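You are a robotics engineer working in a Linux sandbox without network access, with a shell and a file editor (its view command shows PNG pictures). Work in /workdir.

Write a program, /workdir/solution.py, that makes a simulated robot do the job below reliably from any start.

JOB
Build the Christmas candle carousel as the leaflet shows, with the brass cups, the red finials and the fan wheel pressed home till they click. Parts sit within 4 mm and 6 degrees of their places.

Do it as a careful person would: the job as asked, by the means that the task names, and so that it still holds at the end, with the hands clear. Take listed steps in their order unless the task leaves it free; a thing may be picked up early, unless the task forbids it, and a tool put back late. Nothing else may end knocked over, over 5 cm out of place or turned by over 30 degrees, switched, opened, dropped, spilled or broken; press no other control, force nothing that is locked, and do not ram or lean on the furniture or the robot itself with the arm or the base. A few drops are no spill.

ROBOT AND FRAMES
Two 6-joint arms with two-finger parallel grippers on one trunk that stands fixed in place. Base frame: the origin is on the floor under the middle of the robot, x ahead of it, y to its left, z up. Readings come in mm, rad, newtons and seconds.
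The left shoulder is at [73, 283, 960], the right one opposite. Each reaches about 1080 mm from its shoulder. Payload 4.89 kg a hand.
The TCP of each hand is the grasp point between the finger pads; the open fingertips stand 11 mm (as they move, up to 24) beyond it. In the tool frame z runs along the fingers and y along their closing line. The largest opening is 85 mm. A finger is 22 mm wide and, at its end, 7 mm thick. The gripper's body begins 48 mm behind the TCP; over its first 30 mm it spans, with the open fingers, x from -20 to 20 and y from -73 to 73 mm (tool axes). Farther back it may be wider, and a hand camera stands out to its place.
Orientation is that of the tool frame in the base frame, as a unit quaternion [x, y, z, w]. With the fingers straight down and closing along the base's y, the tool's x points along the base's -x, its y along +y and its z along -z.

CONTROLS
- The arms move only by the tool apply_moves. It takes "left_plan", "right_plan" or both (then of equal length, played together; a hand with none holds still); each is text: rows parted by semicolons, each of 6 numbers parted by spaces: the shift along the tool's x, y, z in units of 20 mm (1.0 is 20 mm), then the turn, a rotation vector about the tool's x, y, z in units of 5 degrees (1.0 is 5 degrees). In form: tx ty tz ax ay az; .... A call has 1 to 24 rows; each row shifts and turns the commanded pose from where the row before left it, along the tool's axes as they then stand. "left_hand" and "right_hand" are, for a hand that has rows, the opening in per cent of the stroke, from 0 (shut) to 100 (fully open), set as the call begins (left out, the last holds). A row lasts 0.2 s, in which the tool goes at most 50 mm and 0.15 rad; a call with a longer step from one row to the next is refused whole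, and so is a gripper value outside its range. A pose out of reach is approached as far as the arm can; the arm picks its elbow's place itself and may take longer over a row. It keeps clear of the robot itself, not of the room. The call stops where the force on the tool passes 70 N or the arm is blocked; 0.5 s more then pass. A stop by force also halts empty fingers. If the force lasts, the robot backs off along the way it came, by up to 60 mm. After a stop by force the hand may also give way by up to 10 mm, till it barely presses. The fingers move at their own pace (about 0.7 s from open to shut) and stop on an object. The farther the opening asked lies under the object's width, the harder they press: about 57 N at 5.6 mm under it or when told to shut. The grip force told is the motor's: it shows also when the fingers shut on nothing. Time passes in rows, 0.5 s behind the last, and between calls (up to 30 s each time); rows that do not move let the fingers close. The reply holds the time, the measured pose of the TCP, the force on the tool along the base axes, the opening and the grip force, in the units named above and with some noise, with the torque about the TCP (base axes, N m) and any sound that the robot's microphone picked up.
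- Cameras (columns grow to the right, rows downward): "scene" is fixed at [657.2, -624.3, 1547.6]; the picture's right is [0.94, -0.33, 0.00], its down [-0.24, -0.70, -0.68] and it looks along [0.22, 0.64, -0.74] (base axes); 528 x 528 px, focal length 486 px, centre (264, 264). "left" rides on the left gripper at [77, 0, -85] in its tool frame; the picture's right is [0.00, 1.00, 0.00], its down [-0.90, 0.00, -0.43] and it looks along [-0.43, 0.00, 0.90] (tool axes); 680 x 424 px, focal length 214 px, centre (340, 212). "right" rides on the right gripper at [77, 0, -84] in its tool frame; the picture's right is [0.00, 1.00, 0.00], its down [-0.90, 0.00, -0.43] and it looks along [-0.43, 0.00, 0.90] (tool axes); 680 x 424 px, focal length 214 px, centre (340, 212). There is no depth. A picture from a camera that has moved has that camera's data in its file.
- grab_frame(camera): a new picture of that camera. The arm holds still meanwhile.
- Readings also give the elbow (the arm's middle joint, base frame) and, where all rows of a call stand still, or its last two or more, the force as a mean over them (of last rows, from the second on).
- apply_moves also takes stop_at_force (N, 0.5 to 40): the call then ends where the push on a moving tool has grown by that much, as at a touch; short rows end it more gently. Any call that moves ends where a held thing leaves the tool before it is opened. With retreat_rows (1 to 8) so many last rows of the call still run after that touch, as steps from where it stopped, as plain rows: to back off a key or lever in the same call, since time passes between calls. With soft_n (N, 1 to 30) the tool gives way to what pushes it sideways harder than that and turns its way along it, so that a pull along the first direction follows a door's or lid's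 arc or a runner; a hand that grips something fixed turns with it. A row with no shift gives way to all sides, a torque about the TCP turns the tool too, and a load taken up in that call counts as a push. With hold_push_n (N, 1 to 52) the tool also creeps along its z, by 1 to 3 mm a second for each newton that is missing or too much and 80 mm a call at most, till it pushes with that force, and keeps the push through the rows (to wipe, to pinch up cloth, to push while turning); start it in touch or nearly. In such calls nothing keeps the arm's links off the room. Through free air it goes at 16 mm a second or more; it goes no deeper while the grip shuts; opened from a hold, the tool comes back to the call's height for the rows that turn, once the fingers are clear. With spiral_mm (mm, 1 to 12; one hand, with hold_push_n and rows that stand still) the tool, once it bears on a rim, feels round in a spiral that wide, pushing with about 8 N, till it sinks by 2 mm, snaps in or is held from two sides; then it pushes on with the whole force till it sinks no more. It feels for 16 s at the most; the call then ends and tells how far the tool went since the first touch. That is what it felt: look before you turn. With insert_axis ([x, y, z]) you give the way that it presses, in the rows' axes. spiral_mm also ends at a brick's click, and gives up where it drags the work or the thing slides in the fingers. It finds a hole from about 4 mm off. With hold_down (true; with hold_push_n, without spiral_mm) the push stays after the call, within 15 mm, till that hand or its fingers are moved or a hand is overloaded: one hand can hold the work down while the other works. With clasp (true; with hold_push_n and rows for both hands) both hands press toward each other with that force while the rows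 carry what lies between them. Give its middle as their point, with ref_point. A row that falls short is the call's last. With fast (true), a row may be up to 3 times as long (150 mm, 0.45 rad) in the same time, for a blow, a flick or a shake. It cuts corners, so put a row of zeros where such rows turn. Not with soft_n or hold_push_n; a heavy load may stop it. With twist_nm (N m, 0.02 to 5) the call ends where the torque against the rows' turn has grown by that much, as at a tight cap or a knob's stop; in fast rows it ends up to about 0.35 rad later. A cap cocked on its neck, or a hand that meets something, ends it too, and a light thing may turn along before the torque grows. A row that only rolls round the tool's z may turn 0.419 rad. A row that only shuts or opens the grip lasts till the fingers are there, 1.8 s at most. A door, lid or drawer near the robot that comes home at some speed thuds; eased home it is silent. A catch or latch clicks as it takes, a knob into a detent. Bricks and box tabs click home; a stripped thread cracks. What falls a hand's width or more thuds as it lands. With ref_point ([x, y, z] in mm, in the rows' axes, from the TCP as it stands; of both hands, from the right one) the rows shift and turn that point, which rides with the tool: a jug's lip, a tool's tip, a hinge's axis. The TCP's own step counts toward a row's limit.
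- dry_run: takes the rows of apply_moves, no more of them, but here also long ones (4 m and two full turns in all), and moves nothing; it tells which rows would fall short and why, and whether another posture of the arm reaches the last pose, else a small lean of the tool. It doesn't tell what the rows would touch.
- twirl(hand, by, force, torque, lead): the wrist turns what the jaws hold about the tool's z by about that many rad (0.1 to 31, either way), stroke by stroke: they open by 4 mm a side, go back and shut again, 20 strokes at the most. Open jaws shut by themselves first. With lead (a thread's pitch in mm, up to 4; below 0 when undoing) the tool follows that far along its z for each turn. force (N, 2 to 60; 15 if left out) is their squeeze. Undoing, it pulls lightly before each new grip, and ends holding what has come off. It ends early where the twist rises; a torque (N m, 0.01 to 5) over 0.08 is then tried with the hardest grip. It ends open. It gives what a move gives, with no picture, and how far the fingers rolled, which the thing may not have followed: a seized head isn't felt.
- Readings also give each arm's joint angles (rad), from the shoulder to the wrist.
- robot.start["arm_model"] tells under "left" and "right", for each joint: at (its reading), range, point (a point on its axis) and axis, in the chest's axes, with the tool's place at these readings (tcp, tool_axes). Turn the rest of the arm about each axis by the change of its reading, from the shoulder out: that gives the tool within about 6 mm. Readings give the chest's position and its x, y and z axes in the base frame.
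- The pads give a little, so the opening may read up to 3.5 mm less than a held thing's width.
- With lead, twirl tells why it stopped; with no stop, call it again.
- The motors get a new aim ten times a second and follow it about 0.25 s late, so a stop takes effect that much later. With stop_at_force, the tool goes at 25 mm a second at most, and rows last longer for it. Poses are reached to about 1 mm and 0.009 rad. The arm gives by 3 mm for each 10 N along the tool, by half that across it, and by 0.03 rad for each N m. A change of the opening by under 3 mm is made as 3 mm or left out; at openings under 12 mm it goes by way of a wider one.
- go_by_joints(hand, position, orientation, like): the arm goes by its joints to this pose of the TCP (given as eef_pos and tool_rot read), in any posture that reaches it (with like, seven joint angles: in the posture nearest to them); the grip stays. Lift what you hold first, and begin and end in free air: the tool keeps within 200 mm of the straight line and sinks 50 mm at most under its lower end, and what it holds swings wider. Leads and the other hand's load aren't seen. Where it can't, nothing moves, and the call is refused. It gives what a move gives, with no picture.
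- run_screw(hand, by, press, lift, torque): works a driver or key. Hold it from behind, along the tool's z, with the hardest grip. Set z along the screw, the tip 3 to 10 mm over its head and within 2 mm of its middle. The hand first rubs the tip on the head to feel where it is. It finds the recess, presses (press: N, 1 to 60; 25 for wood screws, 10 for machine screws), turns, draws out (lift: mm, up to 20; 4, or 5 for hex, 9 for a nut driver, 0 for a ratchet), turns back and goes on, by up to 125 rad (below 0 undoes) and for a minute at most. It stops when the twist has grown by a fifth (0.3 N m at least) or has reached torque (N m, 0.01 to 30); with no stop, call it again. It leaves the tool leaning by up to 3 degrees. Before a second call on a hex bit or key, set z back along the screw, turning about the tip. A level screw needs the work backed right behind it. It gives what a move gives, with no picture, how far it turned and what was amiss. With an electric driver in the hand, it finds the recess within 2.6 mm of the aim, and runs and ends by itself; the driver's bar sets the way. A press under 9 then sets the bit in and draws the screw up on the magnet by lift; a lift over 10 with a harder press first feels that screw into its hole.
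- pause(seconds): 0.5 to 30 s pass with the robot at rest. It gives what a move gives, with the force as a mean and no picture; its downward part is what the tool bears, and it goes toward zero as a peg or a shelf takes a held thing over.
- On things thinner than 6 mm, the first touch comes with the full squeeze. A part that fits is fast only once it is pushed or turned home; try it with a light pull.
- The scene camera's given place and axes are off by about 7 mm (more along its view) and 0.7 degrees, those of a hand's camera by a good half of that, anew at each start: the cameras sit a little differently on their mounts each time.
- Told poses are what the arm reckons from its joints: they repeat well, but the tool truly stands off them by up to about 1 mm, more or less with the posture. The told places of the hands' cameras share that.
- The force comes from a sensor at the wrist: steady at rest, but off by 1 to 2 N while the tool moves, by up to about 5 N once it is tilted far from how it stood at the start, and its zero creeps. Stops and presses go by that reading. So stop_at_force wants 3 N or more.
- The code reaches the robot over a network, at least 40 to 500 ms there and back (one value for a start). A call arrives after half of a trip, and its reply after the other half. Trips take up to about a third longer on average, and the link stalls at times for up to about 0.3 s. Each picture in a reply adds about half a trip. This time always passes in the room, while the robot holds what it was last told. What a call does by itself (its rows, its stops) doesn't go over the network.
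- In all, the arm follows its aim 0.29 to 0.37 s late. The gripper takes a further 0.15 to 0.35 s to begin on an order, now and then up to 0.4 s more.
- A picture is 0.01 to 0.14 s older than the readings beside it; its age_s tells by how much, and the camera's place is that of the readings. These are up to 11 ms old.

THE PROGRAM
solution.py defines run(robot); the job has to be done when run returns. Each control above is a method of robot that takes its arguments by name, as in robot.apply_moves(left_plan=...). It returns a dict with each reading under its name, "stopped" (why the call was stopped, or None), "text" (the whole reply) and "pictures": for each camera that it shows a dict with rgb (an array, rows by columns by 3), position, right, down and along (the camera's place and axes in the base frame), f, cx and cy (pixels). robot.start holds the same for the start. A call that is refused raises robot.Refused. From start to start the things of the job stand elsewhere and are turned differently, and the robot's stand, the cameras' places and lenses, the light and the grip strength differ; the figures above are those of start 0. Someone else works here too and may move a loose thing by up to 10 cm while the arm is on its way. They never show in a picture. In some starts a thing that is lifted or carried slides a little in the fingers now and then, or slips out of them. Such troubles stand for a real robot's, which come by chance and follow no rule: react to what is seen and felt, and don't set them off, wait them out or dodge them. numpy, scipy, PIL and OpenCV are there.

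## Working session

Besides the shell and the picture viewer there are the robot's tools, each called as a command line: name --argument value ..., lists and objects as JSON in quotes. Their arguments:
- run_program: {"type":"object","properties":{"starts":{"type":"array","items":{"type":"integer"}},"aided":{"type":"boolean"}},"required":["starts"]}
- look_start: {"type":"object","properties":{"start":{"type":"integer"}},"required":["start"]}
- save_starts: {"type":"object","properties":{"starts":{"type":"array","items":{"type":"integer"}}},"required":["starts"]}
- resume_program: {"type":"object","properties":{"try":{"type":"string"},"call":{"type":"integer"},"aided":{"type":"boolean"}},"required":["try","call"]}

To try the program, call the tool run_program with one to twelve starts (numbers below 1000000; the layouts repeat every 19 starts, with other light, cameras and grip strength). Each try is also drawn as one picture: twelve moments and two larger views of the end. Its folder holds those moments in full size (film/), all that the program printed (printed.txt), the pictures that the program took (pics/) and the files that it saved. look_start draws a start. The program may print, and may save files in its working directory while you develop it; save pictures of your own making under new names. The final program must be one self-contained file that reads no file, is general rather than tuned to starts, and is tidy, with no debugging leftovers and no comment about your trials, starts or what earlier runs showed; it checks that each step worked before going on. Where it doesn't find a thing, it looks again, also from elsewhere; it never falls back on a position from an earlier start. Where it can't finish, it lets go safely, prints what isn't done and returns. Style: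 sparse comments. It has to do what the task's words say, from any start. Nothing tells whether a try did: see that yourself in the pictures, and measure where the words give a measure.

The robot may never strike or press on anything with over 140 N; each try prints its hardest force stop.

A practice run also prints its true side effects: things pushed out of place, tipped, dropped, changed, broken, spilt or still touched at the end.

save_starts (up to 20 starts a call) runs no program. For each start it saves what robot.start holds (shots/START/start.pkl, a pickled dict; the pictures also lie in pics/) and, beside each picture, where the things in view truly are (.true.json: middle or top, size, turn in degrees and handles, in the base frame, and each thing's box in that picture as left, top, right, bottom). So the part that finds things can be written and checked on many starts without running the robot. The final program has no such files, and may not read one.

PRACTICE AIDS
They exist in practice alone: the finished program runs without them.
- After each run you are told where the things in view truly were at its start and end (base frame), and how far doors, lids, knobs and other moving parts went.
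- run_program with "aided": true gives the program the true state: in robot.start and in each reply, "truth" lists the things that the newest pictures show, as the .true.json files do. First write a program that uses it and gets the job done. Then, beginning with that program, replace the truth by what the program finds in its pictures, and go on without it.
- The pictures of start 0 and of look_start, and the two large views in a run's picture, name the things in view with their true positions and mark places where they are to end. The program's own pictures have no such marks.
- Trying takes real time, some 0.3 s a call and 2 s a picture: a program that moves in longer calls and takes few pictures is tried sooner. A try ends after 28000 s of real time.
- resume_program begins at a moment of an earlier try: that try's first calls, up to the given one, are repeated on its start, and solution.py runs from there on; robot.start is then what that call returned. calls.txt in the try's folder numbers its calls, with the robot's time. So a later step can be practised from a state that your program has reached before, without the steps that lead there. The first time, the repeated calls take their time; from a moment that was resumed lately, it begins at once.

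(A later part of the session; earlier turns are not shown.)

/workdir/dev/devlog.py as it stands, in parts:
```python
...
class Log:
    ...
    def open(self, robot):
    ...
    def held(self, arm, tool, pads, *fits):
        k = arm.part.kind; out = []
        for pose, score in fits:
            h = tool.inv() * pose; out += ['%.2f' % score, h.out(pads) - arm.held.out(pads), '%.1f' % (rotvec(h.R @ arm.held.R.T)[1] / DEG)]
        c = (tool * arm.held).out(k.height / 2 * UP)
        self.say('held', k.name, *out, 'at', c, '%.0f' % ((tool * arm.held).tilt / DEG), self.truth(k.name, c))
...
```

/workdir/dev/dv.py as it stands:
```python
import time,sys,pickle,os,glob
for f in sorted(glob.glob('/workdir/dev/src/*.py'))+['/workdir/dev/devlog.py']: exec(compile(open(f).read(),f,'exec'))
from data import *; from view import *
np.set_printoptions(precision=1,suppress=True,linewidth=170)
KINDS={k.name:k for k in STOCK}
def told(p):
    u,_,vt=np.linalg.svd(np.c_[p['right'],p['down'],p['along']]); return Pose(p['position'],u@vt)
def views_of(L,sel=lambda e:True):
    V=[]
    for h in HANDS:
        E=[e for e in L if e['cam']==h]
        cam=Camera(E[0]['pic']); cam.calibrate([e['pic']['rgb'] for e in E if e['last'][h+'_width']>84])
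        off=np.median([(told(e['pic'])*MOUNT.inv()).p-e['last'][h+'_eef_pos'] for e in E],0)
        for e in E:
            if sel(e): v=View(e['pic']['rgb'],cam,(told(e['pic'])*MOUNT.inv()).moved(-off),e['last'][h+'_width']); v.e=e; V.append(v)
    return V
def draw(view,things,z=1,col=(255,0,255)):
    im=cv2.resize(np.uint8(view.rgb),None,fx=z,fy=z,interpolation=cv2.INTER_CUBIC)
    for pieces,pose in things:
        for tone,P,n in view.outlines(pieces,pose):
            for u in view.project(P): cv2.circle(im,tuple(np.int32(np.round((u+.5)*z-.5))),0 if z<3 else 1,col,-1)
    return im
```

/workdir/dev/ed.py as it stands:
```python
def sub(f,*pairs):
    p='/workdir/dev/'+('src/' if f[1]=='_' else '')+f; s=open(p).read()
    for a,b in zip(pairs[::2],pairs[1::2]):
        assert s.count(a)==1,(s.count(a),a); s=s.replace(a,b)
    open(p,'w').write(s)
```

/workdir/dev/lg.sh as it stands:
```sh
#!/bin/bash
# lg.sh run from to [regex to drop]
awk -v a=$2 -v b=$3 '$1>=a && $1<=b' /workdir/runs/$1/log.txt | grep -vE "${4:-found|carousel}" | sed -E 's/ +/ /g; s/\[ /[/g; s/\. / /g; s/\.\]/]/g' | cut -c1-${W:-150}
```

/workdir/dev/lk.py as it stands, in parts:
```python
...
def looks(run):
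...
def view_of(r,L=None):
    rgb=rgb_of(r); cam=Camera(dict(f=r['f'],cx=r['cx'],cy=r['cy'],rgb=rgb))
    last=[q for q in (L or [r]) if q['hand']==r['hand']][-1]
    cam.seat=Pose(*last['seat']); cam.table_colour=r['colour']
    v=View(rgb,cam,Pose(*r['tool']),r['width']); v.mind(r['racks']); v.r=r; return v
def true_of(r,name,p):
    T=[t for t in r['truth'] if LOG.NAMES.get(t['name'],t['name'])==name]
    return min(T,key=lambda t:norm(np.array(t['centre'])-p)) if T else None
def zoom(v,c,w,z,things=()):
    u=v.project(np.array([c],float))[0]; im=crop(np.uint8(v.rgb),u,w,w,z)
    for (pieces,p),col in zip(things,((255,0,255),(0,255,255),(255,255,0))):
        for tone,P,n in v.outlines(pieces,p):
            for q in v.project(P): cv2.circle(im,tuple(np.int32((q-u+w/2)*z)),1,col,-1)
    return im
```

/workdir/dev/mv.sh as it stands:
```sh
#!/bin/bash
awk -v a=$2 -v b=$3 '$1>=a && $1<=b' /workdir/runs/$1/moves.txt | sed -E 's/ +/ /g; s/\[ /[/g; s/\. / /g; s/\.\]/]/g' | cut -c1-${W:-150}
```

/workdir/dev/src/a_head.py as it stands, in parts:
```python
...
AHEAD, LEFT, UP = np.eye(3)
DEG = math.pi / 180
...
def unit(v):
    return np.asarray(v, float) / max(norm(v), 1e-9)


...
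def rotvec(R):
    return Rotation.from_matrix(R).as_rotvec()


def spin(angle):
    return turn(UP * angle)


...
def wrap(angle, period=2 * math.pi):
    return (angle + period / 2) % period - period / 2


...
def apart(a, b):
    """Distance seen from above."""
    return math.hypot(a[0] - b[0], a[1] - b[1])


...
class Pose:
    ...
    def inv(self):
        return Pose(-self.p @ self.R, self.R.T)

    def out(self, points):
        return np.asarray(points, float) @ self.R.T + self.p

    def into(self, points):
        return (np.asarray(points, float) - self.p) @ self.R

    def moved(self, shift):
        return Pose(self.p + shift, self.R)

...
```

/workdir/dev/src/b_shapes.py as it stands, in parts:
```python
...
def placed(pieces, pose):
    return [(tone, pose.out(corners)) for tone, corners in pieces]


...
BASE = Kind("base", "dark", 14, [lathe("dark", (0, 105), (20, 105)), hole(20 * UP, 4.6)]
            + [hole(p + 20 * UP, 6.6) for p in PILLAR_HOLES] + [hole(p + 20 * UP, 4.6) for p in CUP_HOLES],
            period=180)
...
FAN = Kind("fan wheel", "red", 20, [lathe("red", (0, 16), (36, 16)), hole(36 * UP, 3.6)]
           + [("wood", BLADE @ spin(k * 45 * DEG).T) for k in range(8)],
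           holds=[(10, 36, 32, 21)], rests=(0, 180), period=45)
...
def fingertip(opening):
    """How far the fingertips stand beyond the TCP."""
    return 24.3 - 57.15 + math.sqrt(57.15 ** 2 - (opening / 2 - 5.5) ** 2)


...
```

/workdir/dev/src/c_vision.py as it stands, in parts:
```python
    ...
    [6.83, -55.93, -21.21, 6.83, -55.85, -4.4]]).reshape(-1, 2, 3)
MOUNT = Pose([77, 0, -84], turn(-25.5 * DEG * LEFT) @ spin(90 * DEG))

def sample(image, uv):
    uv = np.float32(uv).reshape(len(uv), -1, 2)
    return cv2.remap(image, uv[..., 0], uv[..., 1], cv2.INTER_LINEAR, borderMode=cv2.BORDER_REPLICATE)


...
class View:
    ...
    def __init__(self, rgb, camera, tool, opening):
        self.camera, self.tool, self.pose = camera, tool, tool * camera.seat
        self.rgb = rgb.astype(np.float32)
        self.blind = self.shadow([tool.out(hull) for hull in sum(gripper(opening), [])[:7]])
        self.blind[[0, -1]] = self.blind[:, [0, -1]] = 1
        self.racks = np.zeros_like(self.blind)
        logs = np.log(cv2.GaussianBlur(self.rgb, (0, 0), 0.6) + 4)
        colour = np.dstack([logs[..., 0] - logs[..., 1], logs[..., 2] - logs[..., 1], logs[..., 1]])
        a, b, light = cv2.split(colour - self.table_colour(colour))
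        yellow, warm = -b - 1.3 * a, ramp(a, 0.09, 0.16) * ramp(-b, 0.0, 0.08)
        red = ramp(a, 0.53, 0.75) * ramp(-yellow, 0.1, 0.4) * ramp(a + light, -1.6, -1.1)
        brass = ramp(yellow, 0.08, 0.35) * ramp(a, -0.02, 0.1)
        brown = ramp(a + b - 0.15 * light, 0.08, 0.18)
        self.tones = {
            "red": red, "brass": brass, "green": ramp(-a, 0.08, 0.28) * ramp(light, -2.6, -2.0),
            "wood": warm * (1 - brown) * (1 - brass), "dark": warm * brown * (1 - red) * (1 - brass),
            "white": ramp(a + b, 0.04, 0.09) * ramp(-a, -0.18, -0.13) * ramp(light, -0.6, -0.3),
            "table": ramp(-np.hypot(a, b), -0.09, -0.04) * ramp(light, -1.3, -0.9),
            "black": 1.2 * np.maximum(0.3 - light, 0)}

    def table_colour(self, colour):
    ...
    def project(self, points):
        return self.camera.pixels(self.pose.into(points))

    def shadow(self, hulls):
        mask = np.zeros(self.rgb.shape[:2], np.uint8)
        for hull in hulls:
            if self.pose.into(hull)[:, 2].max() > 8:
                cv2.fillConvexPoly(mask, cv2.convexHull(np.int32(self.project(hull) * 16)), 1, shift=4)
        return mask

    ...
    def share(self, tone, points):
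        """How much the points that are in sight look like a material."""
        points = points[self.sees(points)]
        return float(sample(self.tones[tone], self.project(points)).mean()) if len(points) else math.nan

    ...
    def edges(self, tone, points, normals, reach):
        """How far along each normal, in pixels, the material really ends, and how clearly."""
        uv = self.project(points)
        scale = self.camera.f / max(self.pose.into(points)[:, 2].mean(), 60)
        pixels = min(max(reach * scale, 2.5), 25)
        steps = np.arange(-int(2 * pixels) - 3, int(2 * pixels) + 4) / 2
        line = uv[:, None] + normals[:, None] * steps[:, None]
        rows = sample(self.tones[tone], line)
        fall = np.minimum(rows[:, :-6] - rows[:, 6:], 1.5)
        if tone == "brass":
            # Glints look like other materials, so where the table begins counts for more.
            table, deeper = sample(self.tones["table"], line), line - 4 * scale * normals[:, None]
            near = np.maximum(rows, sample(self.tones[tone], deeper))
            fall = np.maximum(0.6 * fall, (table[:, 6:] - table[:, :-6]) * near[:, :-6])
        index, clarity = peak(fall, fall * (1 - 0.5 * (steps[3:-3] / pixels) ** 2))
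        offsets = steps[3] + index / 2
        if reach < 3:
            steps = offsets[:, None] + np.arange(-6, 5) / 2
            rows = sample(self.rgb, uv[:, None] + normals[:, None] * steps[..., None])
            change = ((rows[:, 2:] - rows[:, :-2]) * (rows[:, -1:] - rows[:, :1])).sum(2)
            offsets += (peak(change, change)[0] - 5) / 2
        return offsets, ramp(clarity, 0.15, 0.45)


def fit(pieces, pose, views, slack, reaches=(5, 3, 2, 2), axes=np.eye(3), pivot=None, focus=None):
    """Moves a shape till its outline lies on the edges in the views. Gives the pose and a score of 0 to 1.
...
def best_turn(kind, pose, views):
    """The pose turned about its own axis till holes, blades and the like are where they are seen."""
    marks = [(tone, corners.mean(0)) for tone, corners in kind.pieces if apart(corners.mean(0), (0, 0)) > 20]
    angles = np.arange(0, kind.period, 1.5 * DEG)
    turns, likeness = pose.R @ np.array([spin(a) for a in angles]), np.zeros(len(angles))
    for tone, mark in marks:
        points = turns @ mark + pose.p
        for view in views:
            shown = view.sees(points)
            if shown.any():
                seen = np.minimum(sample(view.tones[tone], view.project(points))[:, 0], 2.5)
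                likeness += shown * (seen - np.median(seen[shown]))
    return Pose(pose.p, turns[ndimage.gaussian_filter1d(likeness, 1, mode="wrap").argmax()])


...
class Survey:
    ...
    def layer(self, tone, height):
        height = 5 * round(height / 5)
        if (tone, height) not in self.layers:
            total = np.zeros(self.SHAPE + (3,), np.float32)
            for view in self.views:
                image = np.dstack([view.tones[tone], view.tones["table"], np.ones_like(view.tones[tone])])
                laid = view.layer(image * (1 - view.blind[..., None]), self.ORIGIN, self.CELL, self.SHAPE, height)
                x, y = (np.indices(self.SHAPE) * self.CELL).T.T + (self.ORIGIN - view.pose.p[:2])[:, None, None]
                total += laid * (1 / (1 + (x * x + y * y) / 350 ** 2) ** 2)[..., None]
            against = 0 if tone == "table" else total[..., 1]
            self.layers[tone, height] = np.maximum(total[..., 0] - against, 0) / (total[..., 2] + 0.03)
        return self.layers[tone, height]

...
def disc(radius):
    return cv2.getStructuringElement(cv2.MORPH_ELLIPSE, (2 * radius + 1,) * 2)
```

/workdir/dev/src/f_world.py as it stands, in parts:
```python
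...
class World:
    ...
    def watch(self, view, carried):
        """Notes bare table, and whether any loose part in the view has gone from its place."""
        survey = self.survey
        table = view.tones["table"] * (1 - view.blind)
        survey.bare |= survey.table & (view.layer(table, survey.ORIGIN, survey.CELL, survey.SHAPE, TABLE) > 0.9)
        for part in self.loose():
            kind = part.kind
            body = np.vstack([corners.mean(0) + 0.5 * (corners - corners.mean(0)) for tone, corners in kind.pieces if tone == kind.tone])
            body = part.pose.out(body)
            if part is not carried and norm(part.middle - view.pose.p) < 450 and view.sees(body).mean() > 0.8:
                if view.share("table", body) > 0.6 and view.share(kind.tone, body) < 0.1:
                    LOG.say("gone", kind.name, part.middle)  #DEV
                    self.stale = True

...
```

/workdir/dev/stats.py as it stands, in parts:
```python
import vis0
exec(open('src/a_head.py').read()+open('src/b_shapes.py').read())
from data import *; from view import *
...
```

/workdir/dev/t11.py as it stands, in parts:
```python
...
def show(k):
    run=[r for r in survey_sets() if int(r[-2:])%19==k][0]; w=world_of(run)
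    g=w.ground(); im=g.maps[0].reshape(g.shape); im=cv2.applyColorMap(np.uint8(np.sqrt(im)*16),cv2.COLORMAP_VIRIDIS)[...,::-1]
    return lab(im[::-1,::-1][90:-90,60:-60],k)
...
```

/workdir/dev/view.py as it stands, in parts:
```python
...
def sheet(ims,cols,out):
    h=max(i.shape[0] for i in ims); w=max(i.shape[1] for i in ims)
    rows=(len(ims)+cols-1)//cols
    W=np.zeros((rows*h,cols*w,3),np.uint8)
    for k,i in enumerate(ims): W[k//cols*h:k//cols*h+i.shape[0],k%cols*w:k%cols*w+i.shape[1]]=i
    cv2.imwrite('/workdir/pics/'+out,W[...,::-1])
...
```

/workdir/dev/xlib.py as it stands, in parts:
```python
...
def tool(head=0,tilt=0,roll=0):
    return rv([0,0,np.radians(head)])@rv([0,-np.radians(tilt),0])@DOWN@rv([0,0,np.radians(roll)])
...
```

```bash
cd /workdir/dev; ./mv.sh 011_start6 57 67;  ./lg.sh 011_start0 250 300 "found|sits|other|cost|held|aim|touch|refit" | head; ./lg.sh 011_start8 195 215 "found|sits|other|cost|held|aim|touch|refit"; cat > show.py <<'E'
from lk import *
# show.py w z run:call,call ...   zoomed on the held part (or the tool), with the believed parts
w,z=int(sys.argv[1]),float(sys.argv[2]); ims=[]
for a in sys.argv[3:]:
    run,calls=a.split(':'); L=looks(run)
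    for r in L:
        if str(r['call']) in calls.split(','):
            v=view_of(r,L); T=[]
            allp=sum((placed(KINDS[n].pieces,Pose(p,R)) for n,p,R,s in r['parts']),[])
            c=v.tool.out(25*UP)
            if r['held']:
                k=KINDS[r['held'][0]]; p=v.tool*Pose(*r['held'][1:]); T=[(k.pieces,p)]; v.blind[:]=0
            im=zoom(v,c,w,z,T+[(allp,Pose([0,0,0]))]) if w<400 else draw(v,[(allp,Pose([0,0,0]))])
            ims.append(lab(im,run[9:]+':'+str(r['call'])))
sheet(ims,max(1,int(1450/ims[0].shape[1])),'a.png')
E
python3 show.py 180 2 011_start0:276,281,286 011_start8:197,202,207 011_start6:59,63
```

```text
57 117.9 l [690 88.4 766.8] e [-0 0 0.3] 0.4 F [0 0.9 0.5] w 37.7 {'stop_at_force': 6}
58 119.6 l [690.1 88.4 767.1] e [0.1 0 0.3] 0.1 F [0 1.1 0.4] w 19.7 {'left_hand': 0.0}
60 121.6 l [690.2 88.5 792.2] e [0.1 0.1 0.1] 0.0 F [-0.3 0.6 -1.3] w 19.7 
61 123.3 l [690.2 88.5 898.2] e [0 0 -0.4] 0.1 F [0.2 0.3 -0.9] w 19.7 
62 127.6 l [749.1 385.2 793.1] e [-0.9 0.2 -1.1] 0.1 F [-0.1 0.4 -0.5] w 16.8 
64 129.5 l [750 384.9 776.5] e [0 -0.1 0.3] 0.1 F [0.3 0.9 0.4] w 16.8 
65 131.6 l [750.4 384.8 763.7] e [0.4 -0.2 0.5] 0.2 F [0.4 0.5 0.3] w 16.8 {'stop_at_force': 4}
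66 133.6 l [750.4 384.8 763.8] e [0 0 0.1] 0.1 F [0.4 0.2 0.1] w 37.7 {'left_hand': 44.7}
67 135.5 l [750 384.8 802.4] e [-0.4 0 -0.5] 0.1 F [0.1 0.5 -0.5] w 37.7 
253 562 carousel 0.76 [813.1 47.9 740.1] 89.2 | true [812 48 750] y-91 t0
255 564 carousel 0.76 [813.1 47.9 740.3] 89.2 | true [812 48 750] y-91 t0
260 573 PLAN cup t0 right lean 0 c0.8 [797 -378 779] t0 r-1 s629 39 -> SEAT [744 1 789] t0 r-7 s695 39
269 598 picked cup right lean 0 w 20.8 err [0.6 -0 0.7]
274 605 carousel 0.71 [813.4 47.5 739.9] 89.1 | true [812 48 750] y-91 t0
276 608 carousel 0.5 [815.7 48.9 740.1] 88.5 | true [812 48 750] y-91 t0
281 615 carousel 0.53 [815.9 48.9 740.4] 87.9 | true [812 48 750] y-91 t0
286 622 carousel 0.53 [815.6 48.7 740.4] 87.8 | true [812 48 750] y-91 t0
292 630 carousel 0.53 [815.4 48.6 740.4] 87.6 | true [812 48 750] y-91 t0
297 637 carousel 0.57 [815.6 48.6 740.3] 87.4 | true [812 48 750] y-91 t0
195 446 carousel 0.66 [721.1 11.4 739.8] 88.5 | true [720 11 750] y-91 t0
197 448 carousel 0.52 [722.7 12.4 740 ] 88.0 | true [720 11 750] y-91 t0
202 455 carousel 0.55 [724 13.4 740.3] 88.3 | true [720 11 750] y-91 t0
207 461 carousel 0.55 [723.7 12.9 740.2] 87.3 | true [720 11 750] y-91 t0
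213 469 carousel 0.57 [723.4 12.5 740.2] 86.5 | true [720 11 750] y-91 t0
```

View /workdir/pics/a.png

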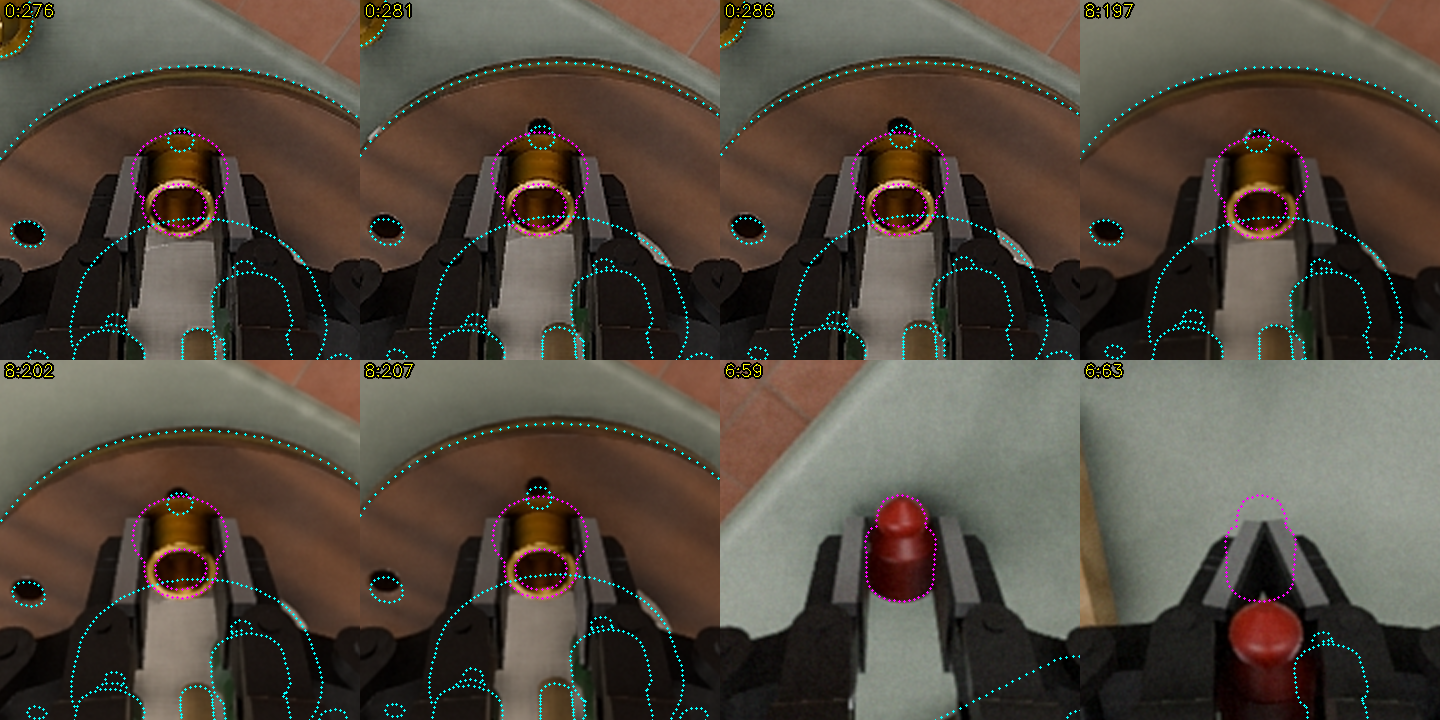

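```bash
cd /workdir/dev; python3 - <<'E'
from ed import sub
sub('c_vision.py',
'        self.rgb = rgb.astype(np.float32)\n','        self.rgb = rgb\n',
'np.log(cv2.GaussianBlur(self.rgb, (0, 0), 0.6) + 4)','np.log(cv2.GaussianBlur(np.float32(rgb), (0, 0), 0.6) + 4)',
'        self.tones = {\n','        tones = {\n',
'''            "black": 1.2 * np.maximum(0.3 - light, 0)}
''','''            "black": 1.2 * (0.3 - light)}
        self.percent = {tone: np.uint8(np.clip(60 * image + 0.5, 0, 255)) for tone, image in tones.items()}

    def tone(self, name, uv=None):
        return (self.percent[name] if uv is None else sample(self.percent[name], uv)) / np.float32(60)
''',
'float(sample(self.tones[tone], self.project(points)).mean())','float(self.tone(tone, self.project(points)).mean())',
'rows = sample(self.tones[tone], line)','rows = self.tone(tone, line)',
'''        if tone == "brass":
            # Glints look like other materials, so where the table begins counts for more.
            table, deeper = sample(self.tones["table"], line), line - 4 * scale * normals[:, None]
            near = np.maximum(rows, sample(self.tones[tone], deeper))
''','''        if tone in ("brass", "dark"):
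            # Glints look like other materials, so where the table begins counts for more.
            table = self.tone("table", line)
            near = np.max([self.tone(tone, line - depth * scale * normals[:, None]) for depth in GLINTS[tone]], 0)
''',
'rows = sample(self.rgb, uv[:, None] + normals[:, None] * steps[..., None])','rows = np.float32(sample(self.rgb, uv[:, None] + normals[:, None] * steps[..., None]))',
'np.minimum(sample(view.tones[tone], view.project(points))[:, 0], 2.5)','np.minimum(view.tone(tone, view.project(points))[:, 0], 2.5)',
'np.dstack([view.tones[tone], view.tones["table"], np.ones_like(view.tones[tone])])','np.dstack([view.tone(tone), view.tone("table"), np.ones(view.blind.shape, np.float32)])',
'MOUNT = Pose','GLINTS = {"brass": (0, 4), "dark": (0, 4, 10, 18)}\nMOUNT = Pose')
sub('c_vision.py','self.percent = {','self.packed = {','(self.percent[name] if uv is None else sample(self.percent[name], uv))','(self.packed[name] if uv is None else sample(self.packed[name], uv))')
sub('f_world.py','view.tones["table"] * (1 - view.blind)','view.tone("table") * (1 - view.blind)')
sub('a_head.py','HANDS = ','cv2.setNumThreads(1)\n\nHANDS = ')
E
cat > tb.py <<'E'
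from lk import *
# base location from single working views
rng=np.random.default_rng(0); E=[]
runs=sys.argv[1:]
for run in runs:
    L=looks(run)
    for r in L[::3]:
        B=[q for q in r['parts'] if q[0]=='base']
        if not B or not r['held'] : continue
        base=Pose(*B[0][1:3]); t=true_of(r,'base',base.p)
        if not t or apart(t['centre'],r['tool'][0])>125 or apart(t['centre'],base.p)>8: continue
        v=view_of(r,L); k=KINDS[r['held'][0]]
        v.blind|=cv2.dilate(v.shadow([c for _,c in placed(k.pieces,v.tool*Pose(*r['held'][1:]))]),disc(2))
        pieces=BASE.pieces+sum((placed(KINDS[n].pieces,base.inv()*Pose(p,R)) for n,p,R,s in r['parts'] if s),[])
        true=Pose([*t['centre'][:2],740],spin(base.yaw+wrap(t['yaw']*DEG-base.yaw,math.pi)))
        row=[]
        for g in ((0,),(0,4),(0,4,10,18)):
            GLINTS['dark']=g
            pose,s=fit(pieces,true.moved([*np.random.default_rng(r['call']).normal(0,1.5,2),0]),[v],(6,6,.3,.1,.1,4),(7,4,2,2),pivot=20*UP)
            row+=[apart(pose.p,true.p),abs(wrap(pose.yaw-true.yaw))/DEG,s]
        E.append(row)
        if max(row[0::3])>2 or max(row[1::3])>1.6: print(run,r['call'],k.name,np.array(row))
E=np.array(E); np.set_printoptions(precision=2); print(len(E),np.mean(E,0),np.percentile(E,90,axis=0))
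E
time python3 tb.py 011_start0 011_start6 011_start8 011_start9 011_start15 010_start3 | tail -40
```

```text
011_start0 506 cup [3.  1.1 0.6 2.3 0.9 0.8 2.2 0.8 0.8]
011_start0 523 cup [2.6 0.9 0.6 2.3 0.4 0.8 2.3 0.4 0.8]
011_start0 538 cup [2.5 0.9 0.6 2.4 0.8 0.8 2.4 0.8 0.8]
011_start0 554 cup [2.4 0.8 0.6 2.3 0.8 0.8 2.3 0.8 0.8]
011_start6 720 star [3.2 0.8 0.6 3.2 0.8 0.6 3.2 0.8 0.6]
011_start9 312 cup [0.7 1.9 0.7 0.7 1.9 0.7 0.7 1.9 0.7]
010_start3 186 cup [1.  4.1 0.6 1.  3.2 0.8 1.1 0.5 0.8]
92 [1.13 0.49 0.72 1.12 0.47 0.78 1.12 0.44 0.78] [1.64 0.94 0.8  1.65 0.86 0.88 1.65 0.85 0.87]
real	0m12.838s
user	0m11.435s
sys	0m0.559s
```

```bash
cd /workdir/dev; sed -i 's/L\[::3\]/L/; s/for g in ((0,),(0,4),(0,4,10,18))/for g in ((0,4,10,18),)/; s/row+=\[apart(pose.p,true.p),abs(wrap(pose.yaw-true.yaw))\/DEG,s\]/row+=[apart(pose.p,true.p),abs(wrap(pose.yaw-true.yaw))\/DEG,s,*(pose.p-true.p)[:2]]/; s/max(row\[0::3\])>2 or max(row\[1::3\])>1.6/row[0]>2 or row[1]>1.5/' tb.py; python3 tb.py 011_start0 011_start6 011_start8 011_start9 011_start15 | tail -32; python3 show.py 500 1 011_start0:506,523 011_start6:720 011_start9:312
```

```text
011_start0 504 cup [ 2.7  0.4  0.8  2.2 -1.6]
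011_start0 506 cup [ 2.2  0.8  0.8  1.9 -1.2]
011_start0 511 cup [ 2.2  0.8  0.8  2.  -0.9]
011_start0 518 cup [ 2.1  0.6  0.8  1.9 -1. ]
011_start0 523 cup [ 2.3  0.4  0.8  2.  -1.2]
011_start0 528 cup [ 2.4  0.5  0.8  2.1 -1.3]
011_start0 533 cup [ 2.5  0.8  0.8  2.1 -1.3]
011_start0 538 cup [ 2.4  0.8  0.8  2.1 -1.1]
011_start0 543 cup [ 2.   0.8  0.8  1.8 -1. ]
011_start0 549 cup [ 2.2  0.6  0.8  1.9 -1. ]
011_start0 554 cup [ 2.3  0.8  0.8  1.9 -1.2]
011_start0 559 cup [ 2.4  0.5  0.8  2.  -1.3]
011_start6 223 tree [ 2.1  0.2  0.8 -1.2 -1.7]
011_start6 718 star [ 3.2  0.7  0.7 -1.2 -3. ]
011_start6 720 star [ 3.2  0.8  0.6 -1.4 -2.9]
011_start9 310 cup [ 0.4  2.2  0.7 -0.2 -0.4]
011_start9 312 cup [ 0.7  1.9  0.7 -0.7 -0.2]
011_start9 318 cup [ 0.6  1.8  0.7 -0.5 -0.3]
011_start9 323 cup [ 0.7  1.7  0.7 -0.6 -0.3]
011_start9 330 cup [ 0.6  1.5  0.7 -0.5 -0.1]
258 [ 1.08  0.42  0.78  0.38 -0.23] [1.7  0.83 0.87 1.42 0.7 ]
```

View /workdir/pics/a.png

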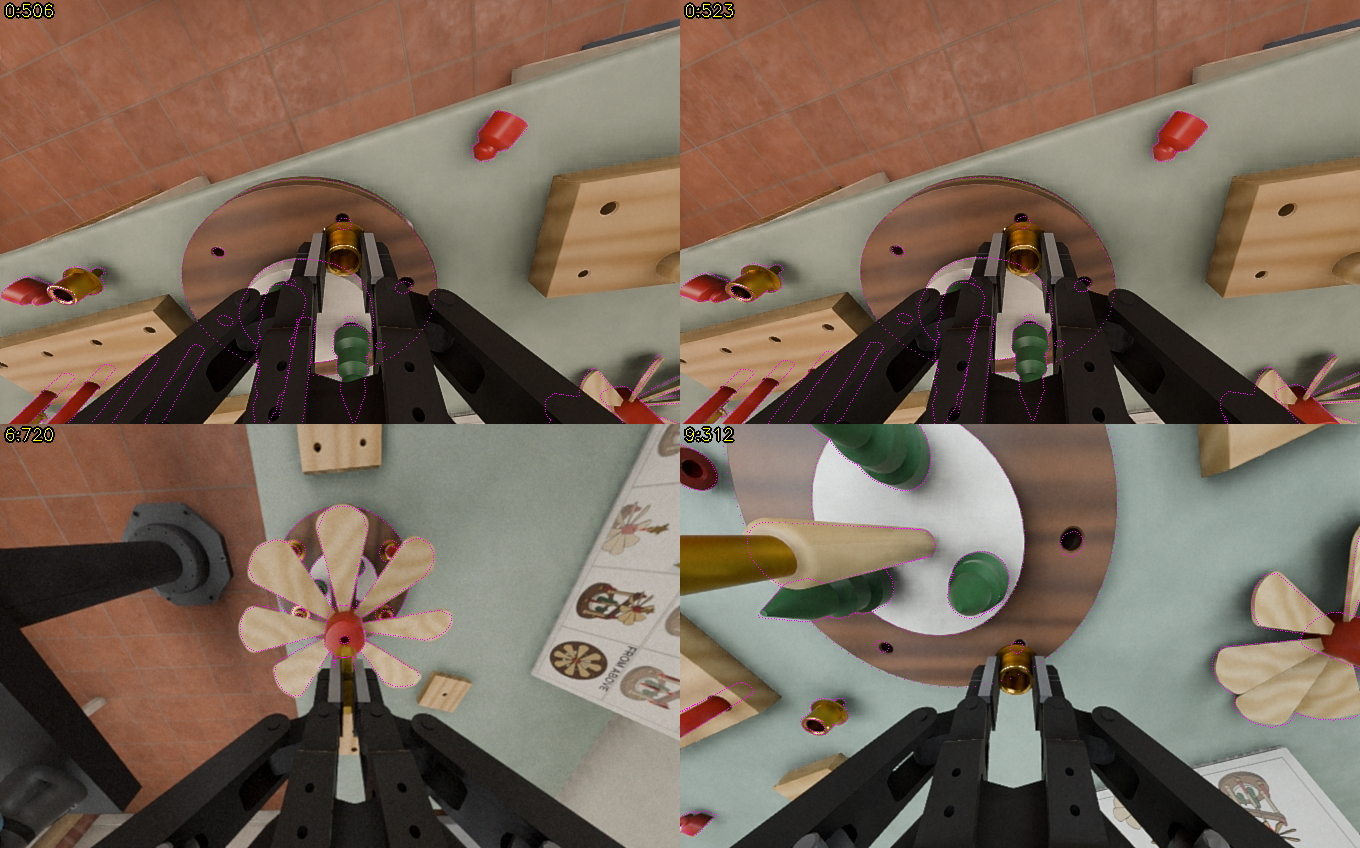

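```bash
cd /workdir/dev; W=110 ./lg.sh 011_start0 490 570 "found|sits|other|cost|aim" | awk 'NR<14 || /touch|press/' | head -26; python3 show.py 70 5 011_start0:498,504,506,511,518,523,554,559
```

```text
490 1133 carousel 0.8 [813.9 47.1 739.8] 89.0 | true [812 48 750] y-91 t0
490 1133 PLAN cup t0 left lean 0 c0.8 [737 -77 779] t0 r-15 s732 39 -> SEAT [746 97 789] t0 r1 s650 39
495 1169 refit cup 0.76 0.77 [737.1 -77.2 754.2] 0 moved [0 -0.1 0.2] | true [736 -76 754] y-135 t0
497 1172 refit cup 0.76 0.79 [737.2 -77.2 754.3] 0 moved [0.1 -0 0.1] | true [736 -76 754] y-135 t0
499 1176 picked cup left lean 0 w 20.8 err [-0.4 0 0.8]
500 1176 held cup 0.70 [-0.2 -0 0.1] -0.1 0.71 [-0.9 -0 1.2] -1.5 at [737.1 -77.7 754.1] 0 | true [736 -77 755
504 1184 held cup 0.57 [-0.1 0 0.2] -0.1 0.57 [-1.3 0.1 2 ] -0.3 at [747 96.5 799.8] 0 | true [745 97 800] y-1
504 1184 carousel 0.61 [815.6 45.3 740.1] 87.2 | true [812 48 750] y-91 t0
506 1186 held cup 0.60 [-0.1 0 0.2] -0.1 0.60 [-1 0.2 1.5] -1.3 at [749.9 95.5 784 ] 0 | true [748 96 784] y-1
506 1186 carousel 0.6 [814.8 46.1 740.2] 87.9 | true [812 48 750] y-91 t0
508 1191 touch cup [-0.8 -0.5 8 ] F [-1.1 -0.1 0.1]
511 1193 held cup 0.62 [-0.1 0 0.2] -0.1 0.61 [-0.9 0.1 1.3] -0.6 at [747.9 97.5 784.3] 1 | true [746 98 784] 
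511 1193 carousel 0.51 [815.7 45.7 740 ] 87.6 | true [812 48 750] y-91 t0
515 1200 touch cup [-0.5 0.4 9.8] F [-0.3 -0.3 1.1]
520 1207 touch cup [-2.3 0.4 9.4] F [-0.3 -0.3 1.2]
525 1215 touch cup [1.9 -1.2 9.8] F [-0.1 0.1 1 ]
530 1222 touch cup [0.8 1.6 9.9] F [0.4 0 -0.2]
535 1229 touch cup [-0.9 -2.1 8.9] F [-0.2 -0.5 -0.3]
540 1236 touch cup [-4.3 1.9 9.6] F [-0.1 0 1.1]
546 1245 touch cup [3.9 -1.6 9.8] F [-0.4 0 1.5]
551 1252 touch cup [-1.1 2.1 9.8] F [0.1 -0.1 0.6]
556 1259 touch cup [1.4 -2.2 9.8] F [-0.4 -0.5 0.8]
561 1267 touch cup [-2.4 -1.1 1.1] F [0.2 0.3 0.9]
565 1274 pressed cup 'snap' F [-3.7 1.8 40.7] high -0.6
```

View /workdir/pics/a.png

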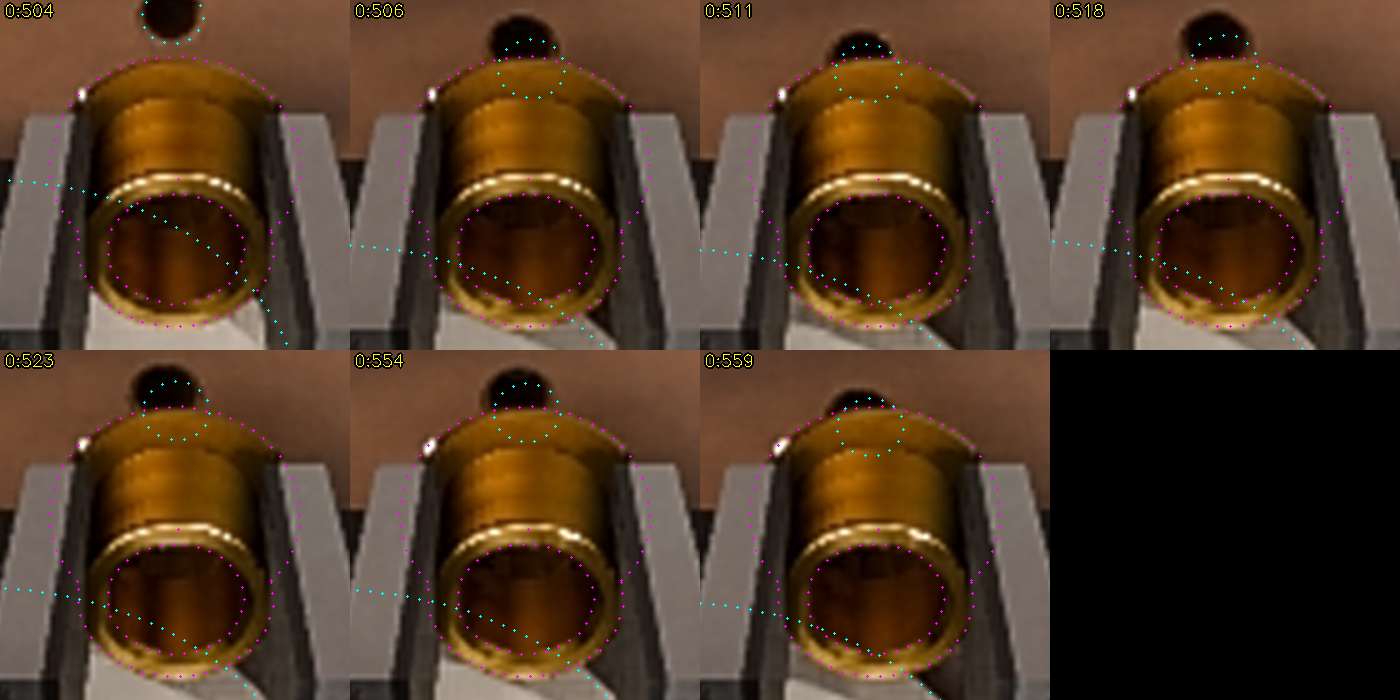

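```bash
cd /workdir/dev; cat > st.py <<'E'
import sys,re,collections,numpy as np,glob
np.set_printoptions(precision=1,suppress=True,linewidth=170)
S=collections.defaultdict(lambda:collections.defaultdict(list))
vec=lambda s:np.array(s.split(),float)
for f in [f for a in sys.argv[1:] for f in sorted(glob.glob(f'/workdir/runs/{a}/log.txt'))]:
    n=0
    for l in open(f):
        if ' PLAN ' in l: n=0
        m=re.search(r' touch ([a-z ]+) \[(.*?)\]',l)
        if m:
            n+=1; v=vec(m[2])
            if n==1: S[m[1]]['n'].append(1); S[m[1]]['xy'].append(np.hypot(*v[:2])); S[m[1]]['z'].append(v[2])
            else: S[m[1]]['n'][-1]+=1
        m=re.search(r' sits ([a-z ]+) ([\d.]+) \[(.*?)\] ([\d.]+)',l)
        if m: S[m[1]]['sits'].append([float(m[2]),vec(m[3])[2],float(m[4])])
        m=re.search(r' pressed ([a-z ]+) (\'.*\') F \[(.*?)\] high (\S+)',l)
        if m: S[m[1]]['press'].append((m[2],round(vec(m[3])[2]),float(m[4])))
for k,d in S.items():
    s=np.array(d['sits']); 
    print(k,'tries',dict(collections.Counter(d['n'])),'xy %.1f'%np.mean(d['xy']),'z',np.percentile(d['z'],[0,25,50,75,100]),'| sits',np.int32(100*np.percentile(s[:,0],[0,5,50])),'z',np.percentile(s[:,1],[0,50,100]),'tilt %.1f'%s[:,2].max())
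    if d['press']: print('    ',dict(collections.Counter(p[0] for p in d['press'])),'F',np.percentile([p[1] for p in d['press']],[0,50,100]),'high',np.percentile([p[2] for p in d['press']],[0,50,100]))
E
python3 st.py '011*'; grep -h -E " sits .* 0\.[0-3][0-9]? " ../runs/011_start{0,8,6,9,15}/log.txt | cut -c1-80 | head -24
cat > th.py <<'E'
from lk import *
import collections
S=collections.defaultdict(list)
for run in sys.argv[1:]:
    L=looks(run)
    for r in L:
        if not r['held']: continue
        k=KINDS[r['held'][0]]; v=view_of(r,L); held=Pose(*r['held'][1:]); tool=v.tool; v.blind[:]=0
        if k is FAN: v.racks[:]=0
        pads=held.into((fingertip(r['width'])-8)*UP); ray=unit((tool*held).out(pads)-v.pose.p); ax=np.c_[np.cross(tool.R[:,1],ray),tool.R[:,1],ray]
        pose,s=fit(k.pieces,tool*held,[v],(3,0.05,0.02,0.02,k.height/100,0.02),(7,4,2,2),ax,pads)
        d=(pose.out(pads)-(tool*held).out(pads))@ax; a=rotvec(pose.R@(tool*held).R.T)@ax/DEG; foot=(pose.p-(tool*held).p)@ax
        S[k.name].append([s,d[0],a[1],foot[0]])
        if abs(foot[0])>1.1 or s<0.33: print(run,r['call'],k.name,np.array(S[k.name][-1]))
for k,A in S.items(): print(k,len(A),*[np.round(np.percentile(c,[5,50,95]),2).tolist() for c in np.array(A).T])
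E
python3 th.py 011_start{0,6,8,9,15}
```

```text
turntable tries {1: 7} xy 0.6 z [-1.1 -0.9 -0.7 -0.3  0. ] | sits [70 73 80] z [-1.2 -0.1  0.3] tilt 0.4
tree tries {1: 21} xy 0.6 z [-2.7 -1.5 -1.2 -0.7  0. ] | sits [41 46 70] z [-2.7 -0.7  1.7] tilt 2.1
cup tries {12: 4, 11: 1, 1: 24, 7: 1, 3: 1, 5: 1} xy 0.5 z [-0.2  0.2  1.   2.9 10.1] | sits [25 41 53] z [-4.9  0.2  1.3] tilt 3.4
     {"'snap'": 28} F [26. 37. 51.] high [-4.4 -1.1  0.2]
pillar tries {1: 12, 2: 1, 3: 1} xy 0.7 z [-1.7 -0.9  0.   0.4 11.9] | sits [62 64 72] z [-1.   0.4  2. ] tilt 0.4
cross bar tries {1: 6} xy 0.3 z [-0.9 -0.7 -0.2  0.9  1.5] | sits [54 63 72] z [-2.4  0.2  1.1] tilt 5.1
finial tries {1: 11} xy 0.5 z [-1.2 -0.6  0.1  0.2  1.1] | sits [48 55 71] z [-1.7 -0.2  1.4] tilt 3.7
     {"'snap'": 11} F [ 2. 23. 27.] high [-4.3 -1.7 -0.2]
candle tries {1: 20} xy 0.4 z [-2.2 -1.9 -1.5 -0.7 -0.2] | sits [40 46 57] z [-2.4 -1.2  0.5] tilt 0.6
fan wheel tries {1: 5} xy 0.5 z [2.4 3.2 3.4 3.5 4.9] | sits [40 48 55] z [2.1 3.5 4.3] tilt 1.2
     {"'snap'": 5} F [ 2. 16. 27.] high [1.8 2.4 3.7]
star tries {1: 5} xy 0.5 z [-0.6  1.4  1.6  3.3  3.9] | sits [30 36 65] z [-0.6  1.4  3.3] tilt 1.1
163 374 sits turntable 0.92 [-0.1  0.1 -0.2] 0.1 | true [812.  48. 839.] y149 t0
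184 424 sits tree 0.88 [-0.1 -0.4 -0.2] 0.1 | true [777.  48. 801.] y-170 t0
205 467 sits tree 0.83 [ 0.5 -0.3 -0.3] 0.2 | true [830.  77. 801.] y-24 t0
377 773 sits turntable 0.82 [ 0.2 -0.2  0.1] 0.3 | true [812.  48. 839.] y150 t0
377 773 sits tree 0.7 [ 0.7  0.3 -0.2] 0.2 | true [830.  17. 800.] y-161 t0
377 773 sits tree 0.75 [-0.6  0.1 -0.5] 0.6 | true [830.  78. 801.] y-23 t0
377 773 sits tree 0.71 [-0.1 -0.7 -0.7] 0.3 | true [777.  48. 800.] y-170 t0
490 1133 sits turntable 0.84 [ 0.2 -0.2  0.1] 0.4 | true [812.  48. 839.] y150 t
600 1387 sits cup 0.61 [ 0.1 -0.1 -1.8] 2.3 | true [740.  96. 765.] y-136 t0
698 1588 sits pillar 0.75 [ 0.2 -0.2  0.4] 0.3 | true [808. -32. 822.] y-141 t0
740 1668 sits turntable 0.82 [ 0.2 -0.2  0.3] 0.4 | true [808.  48. 839.] y150 t
740 1668 sits tree 0.66 [ 1.2 -0.5  0.4] 0.3 | true [825.  78. 801.] y-23 t0
740 1668 sits cup 0.55 [-0.1  0.1 -0.2] 0.6 | true [739.  96. 765.] y-136 t0
740 1668 sits cup 0.54 [ 0.1  0.4 -0. ] 0.7 
740 1668 sits pillar 0.77 [0.1 0.2 0.9] 0.1 | true [808. 128. 822.] y-162 t0
740 1668 sits pillar 0.74 [-0.2  0.1 -0.3] 0.1 | true [808. -32. 822.] y-141 t0
808 1827 sits finial 0.81 [-0.1  0.3 -0.4] 0.6 | true [808. -32. 898.] y-170 t0
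869 1954 sits turntable 0.8 [ 0.1 -0.2  0.1] 0.3 | true [808.  48. 839.] y150 t0
869 1954 sits cup 0.41 [-0.   0.2  0. ] 0.2 
869 1954 sits cup 0.49 [0.1 0.3 0.1] 0.4 
869 1954 sits pillar 0.73 [0.2 0.1 0.7] 0.2 | true [808. 128. 822.] y-162 t0
869 1954 sits pillar 0.7 [-0.1  0.1  0.3] 0.2 | true [808. -32. 822.] y-141 t0
894 2012 sits finial 0.81 [-0.4  0.1  0.6] 1.0 | true [808. 128. 898.] y-128 t0
961 2142 sits candle 0.77 [ 0.   0.  -1.4] 0.1 | true [876.  -1. 799.] y-129 t0
011_start0 177 tree [ 0.3  0.3 -0.6  0.2]
011_start0 179 tree [ 0.3  0.3 -0.6  0.2]
011_start0 668 pillar [ 0.8 -0.6 -2.  -3.4]
011_start0 687 pillar [ 0.6  2.1 -0.6  1.4]
011_start0 950 candle [ 0.3 -5.4 -0.1 -5.4]
011_start0 952 candle [  0.  -18.4   0.2 -18.3]
011_start0 969 candle [ 0.4  9.7 -0.1  9.7]
011_start0 973 candle [ 0.2 -1.1 -0.1 -1.2]
011_start0 975 candle [ 0.  -0.5  0.  -0.5]
011_start6 63 finial [0. 0. 0. 0.]
011_start6 111 cross bar [ 0.8  1.3 -0.   1.3]
011_start6 201 tree [ 0.3 -0.2 -0.8 -0.4]
011_start6 203 tree [ 0.3 -0.3 -0.7 -0.4]
011_start6 411 pillar [ 0.8 -0.8 -2.9 -4.8]
011_start6 478 finial [0.4 2.2 0.  2.2]
011_start6 482 finial [0.2 0.4 0.  0.4]
011_start6 569 finial [0.7 1.1 0.  1.1]
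011_start6 573 finial [0.3 0.9 0.  0.9]
011_start6 651 candle [ 0.2  4.  -0.   4. ]
011_start6 671 candle [ 0.2  8.5 -0.2  8.4]
011_start6 675 candle [ 0.4  6.  -0.6  5.8]
011_start6 677 candle [ 0.1  7.5 -0.1  7.5]
011_start8 71 turntable [0.8 0.2 0.6 1.3]
011_start8 75 turntable [0.8 0.3 0.5 1.3]
011_start8 77 turntable [0.8 0.3 0.5 1.3]
011_start8 98 tree [ 0.3 -0.2 -0.6 -0.3]
011_start8 100 tree [ 0.3 -0.2 -0.7 -0.3]
011_start8 386 pillar [ 0.7 -0.6 -3.7 -5.9]
011_start8 405 pillar [ 0.7 -0.4 -1.5 -2.5]
011_start8 409 pillar [0.8 0.5 0.5 1.1]
011_start8 450 finial [0.3 0.6 0.  0.6]
011_start8 534 candle [ 0.3  1.8 -0.8  1.5]
011_start8 536 candle [ 0.3  2.2 -0.9  1.9]
011_start8 554 candle [ 0.3 -0.2 -1.1 -0.7]
011_start8 556 candle [ 0.3  0.6 -2.  -0.3]
011_start8 571 candle [ 0.3  3.7 -0.1  3.6]
011_start8 594 candle [ 0.2  4.7 -0.   4.7]
011_start8 600 candle [ 0.2  3.6 -0.1  3.6]
011_start9 171 cup [ 0.6  3.7 -0.   3.7]
011_start9 177 cup [ 0.6  3.7 -0.   3.7]
011_start9 182 cup [ 0.6  3.7 -0.   3.7]
011_start9 189 cup [ 0.6  3.6 -0.1  3.6]
011_start9 194 cup [ 0.6  3.7 -0.   3.7]
011_start9 201 cup [ 0.6  3.7 -0.   3.7]
011_start9 207 cup [ 0.6  3.7 -0.   3.7]
011_start9 212 cup [ 0.6  3.7 -0.   3.7]
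011_start9 217 cup [ 0.6  3.7 -0.   3.7]
011_start9 223 cup [ 0.6  3.7 -0.   3.7]
011_start9 228 cup [ 0.6  3.7 -0.   3.7]
011_start9 235 cup [0.7 3.7 0.  3.7]
011_start9 417 pillar [ 0.8 -1.4 -3.6 -6.5]
011_start9 421 pillar [ 0.7 -0.3 -1.1 -1.9]
011_start9 423 pillar [ 0.7 -0.3 -1.2 -1.9]
011_start9 430 pillar [ 0.7 -0.4 -1.2 -2. ]
011_start9 437 pillar [ 0.7 -0.4 -0.9 -1.6]
011_start9 453 pillar [ 0.7 -1.1 -2.7 -4.9]
011_start9 501 finial [0.3 0.  0.  0. ]
011_start9 540 finial [ 0.2 -2.3 -0.  -2.3]
011_start9 625 candle [ 0.2  5.5 -0.1  5.5]
011_start9 630 candle [ 0.5  1.9 -1.8  1.1]
011_start9 632 candle [ 0.4  2.  -1.8  1.2]
011_start9 649 candle [ 0.3  7.5 -0.1  7.4]
011_start15 134 tree [ 0.3 -0.3 -0.9 -0.5]
011_start15 136 tree [ 0.3 -0.4 -0.8 -0.5]
011_start15 308 pillar [ 0.8 -0.1 -1.4 -2.1]
011_start15 312 pillar [ 0.5  2.4 -0.9  1.1]
011_start15 329 pillar [ 0.6 -0.6 -1.5 -2.6]
011_start15 379 finial [ 0.2  0.9 -0.   0.9]
011_start15 445 finial [ 0.3 -0.   0.  -0. ]
011_start15 511 candle [ 0.3  1.9 -1.7  1.2]
011_start15 528 candle [ 0.2  8.3 -0.1  8.2]
011_start15 535 candle [ 0.6 -0.7 -1.2 -1.2]
011_start15 553 candle [ 0.2  9.3 -0.2  9.2]
011_start15 557 candle [ 0.2  1.  -0.3  0.8]
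011_start15 559 candle [ 0.   1.1 -0.   1.1]
cup 140 [0.47, 0.58, 0.68] [-0.44, -0.04, 3.69] [-0.09, -0.04, 0.01] [-0.45, -0.05, 3.68]
tree 53 [0.3, 0.6, 0.77] [-0.42, 0.02, 0.45] [-0.73, -0.28, 0.07] [-0.5, -0.02, 0.4]
cross bar 27 [0.53, 0.75, 0.84] [-0.05, 0.49, 1.05] [-0.05, -0.01, 0.03] [-0.06, 0.48, 1.05]
turntable 15 [0.65, 0.77, 0.8] [-0.89, 0.15, 0.3] [-0.32, 0.08, 0.56] [-0.8, -0.28, 1.26]
pillar 32 [0.52, 0.71, 0.8] [-0.92, -0.3, 2.26] [-3.23, -0.49, 1.02] [-5.39, 0.24, 1.12]
finial 59 [0.24, 0.65, 0.76] [-0.23, 0.17, 0.93] [-0.13, -0.01, 0.05] [-0.24, 0.16, 0.93]
candle 60 [0.06, 0.38, 0.66] [-0.82, 0.92, 8.31] [-2.18, -0.28, 0.0] [-1.17, 0.28, 8.24]
fan wheel 17 [0.5, 0.53, 0.57] [-0.8, -0.33, 0.6] [-0.32, -0.23, 0.02] [-0.83, -0.4, 0.55]
star 17 [0.55, 0.65, 0.73] [-0.56, 0.1, 0.7] [-0.32, -0.16, 0.16] [-0.57, 0.06, 0.58]
```

```bash
cd /workdir/dev; python3 show.py 150 2.4 011_start0:950,952,969,668 011_start6:411,478,675 011_start9:423
```

```text
(no output)
```

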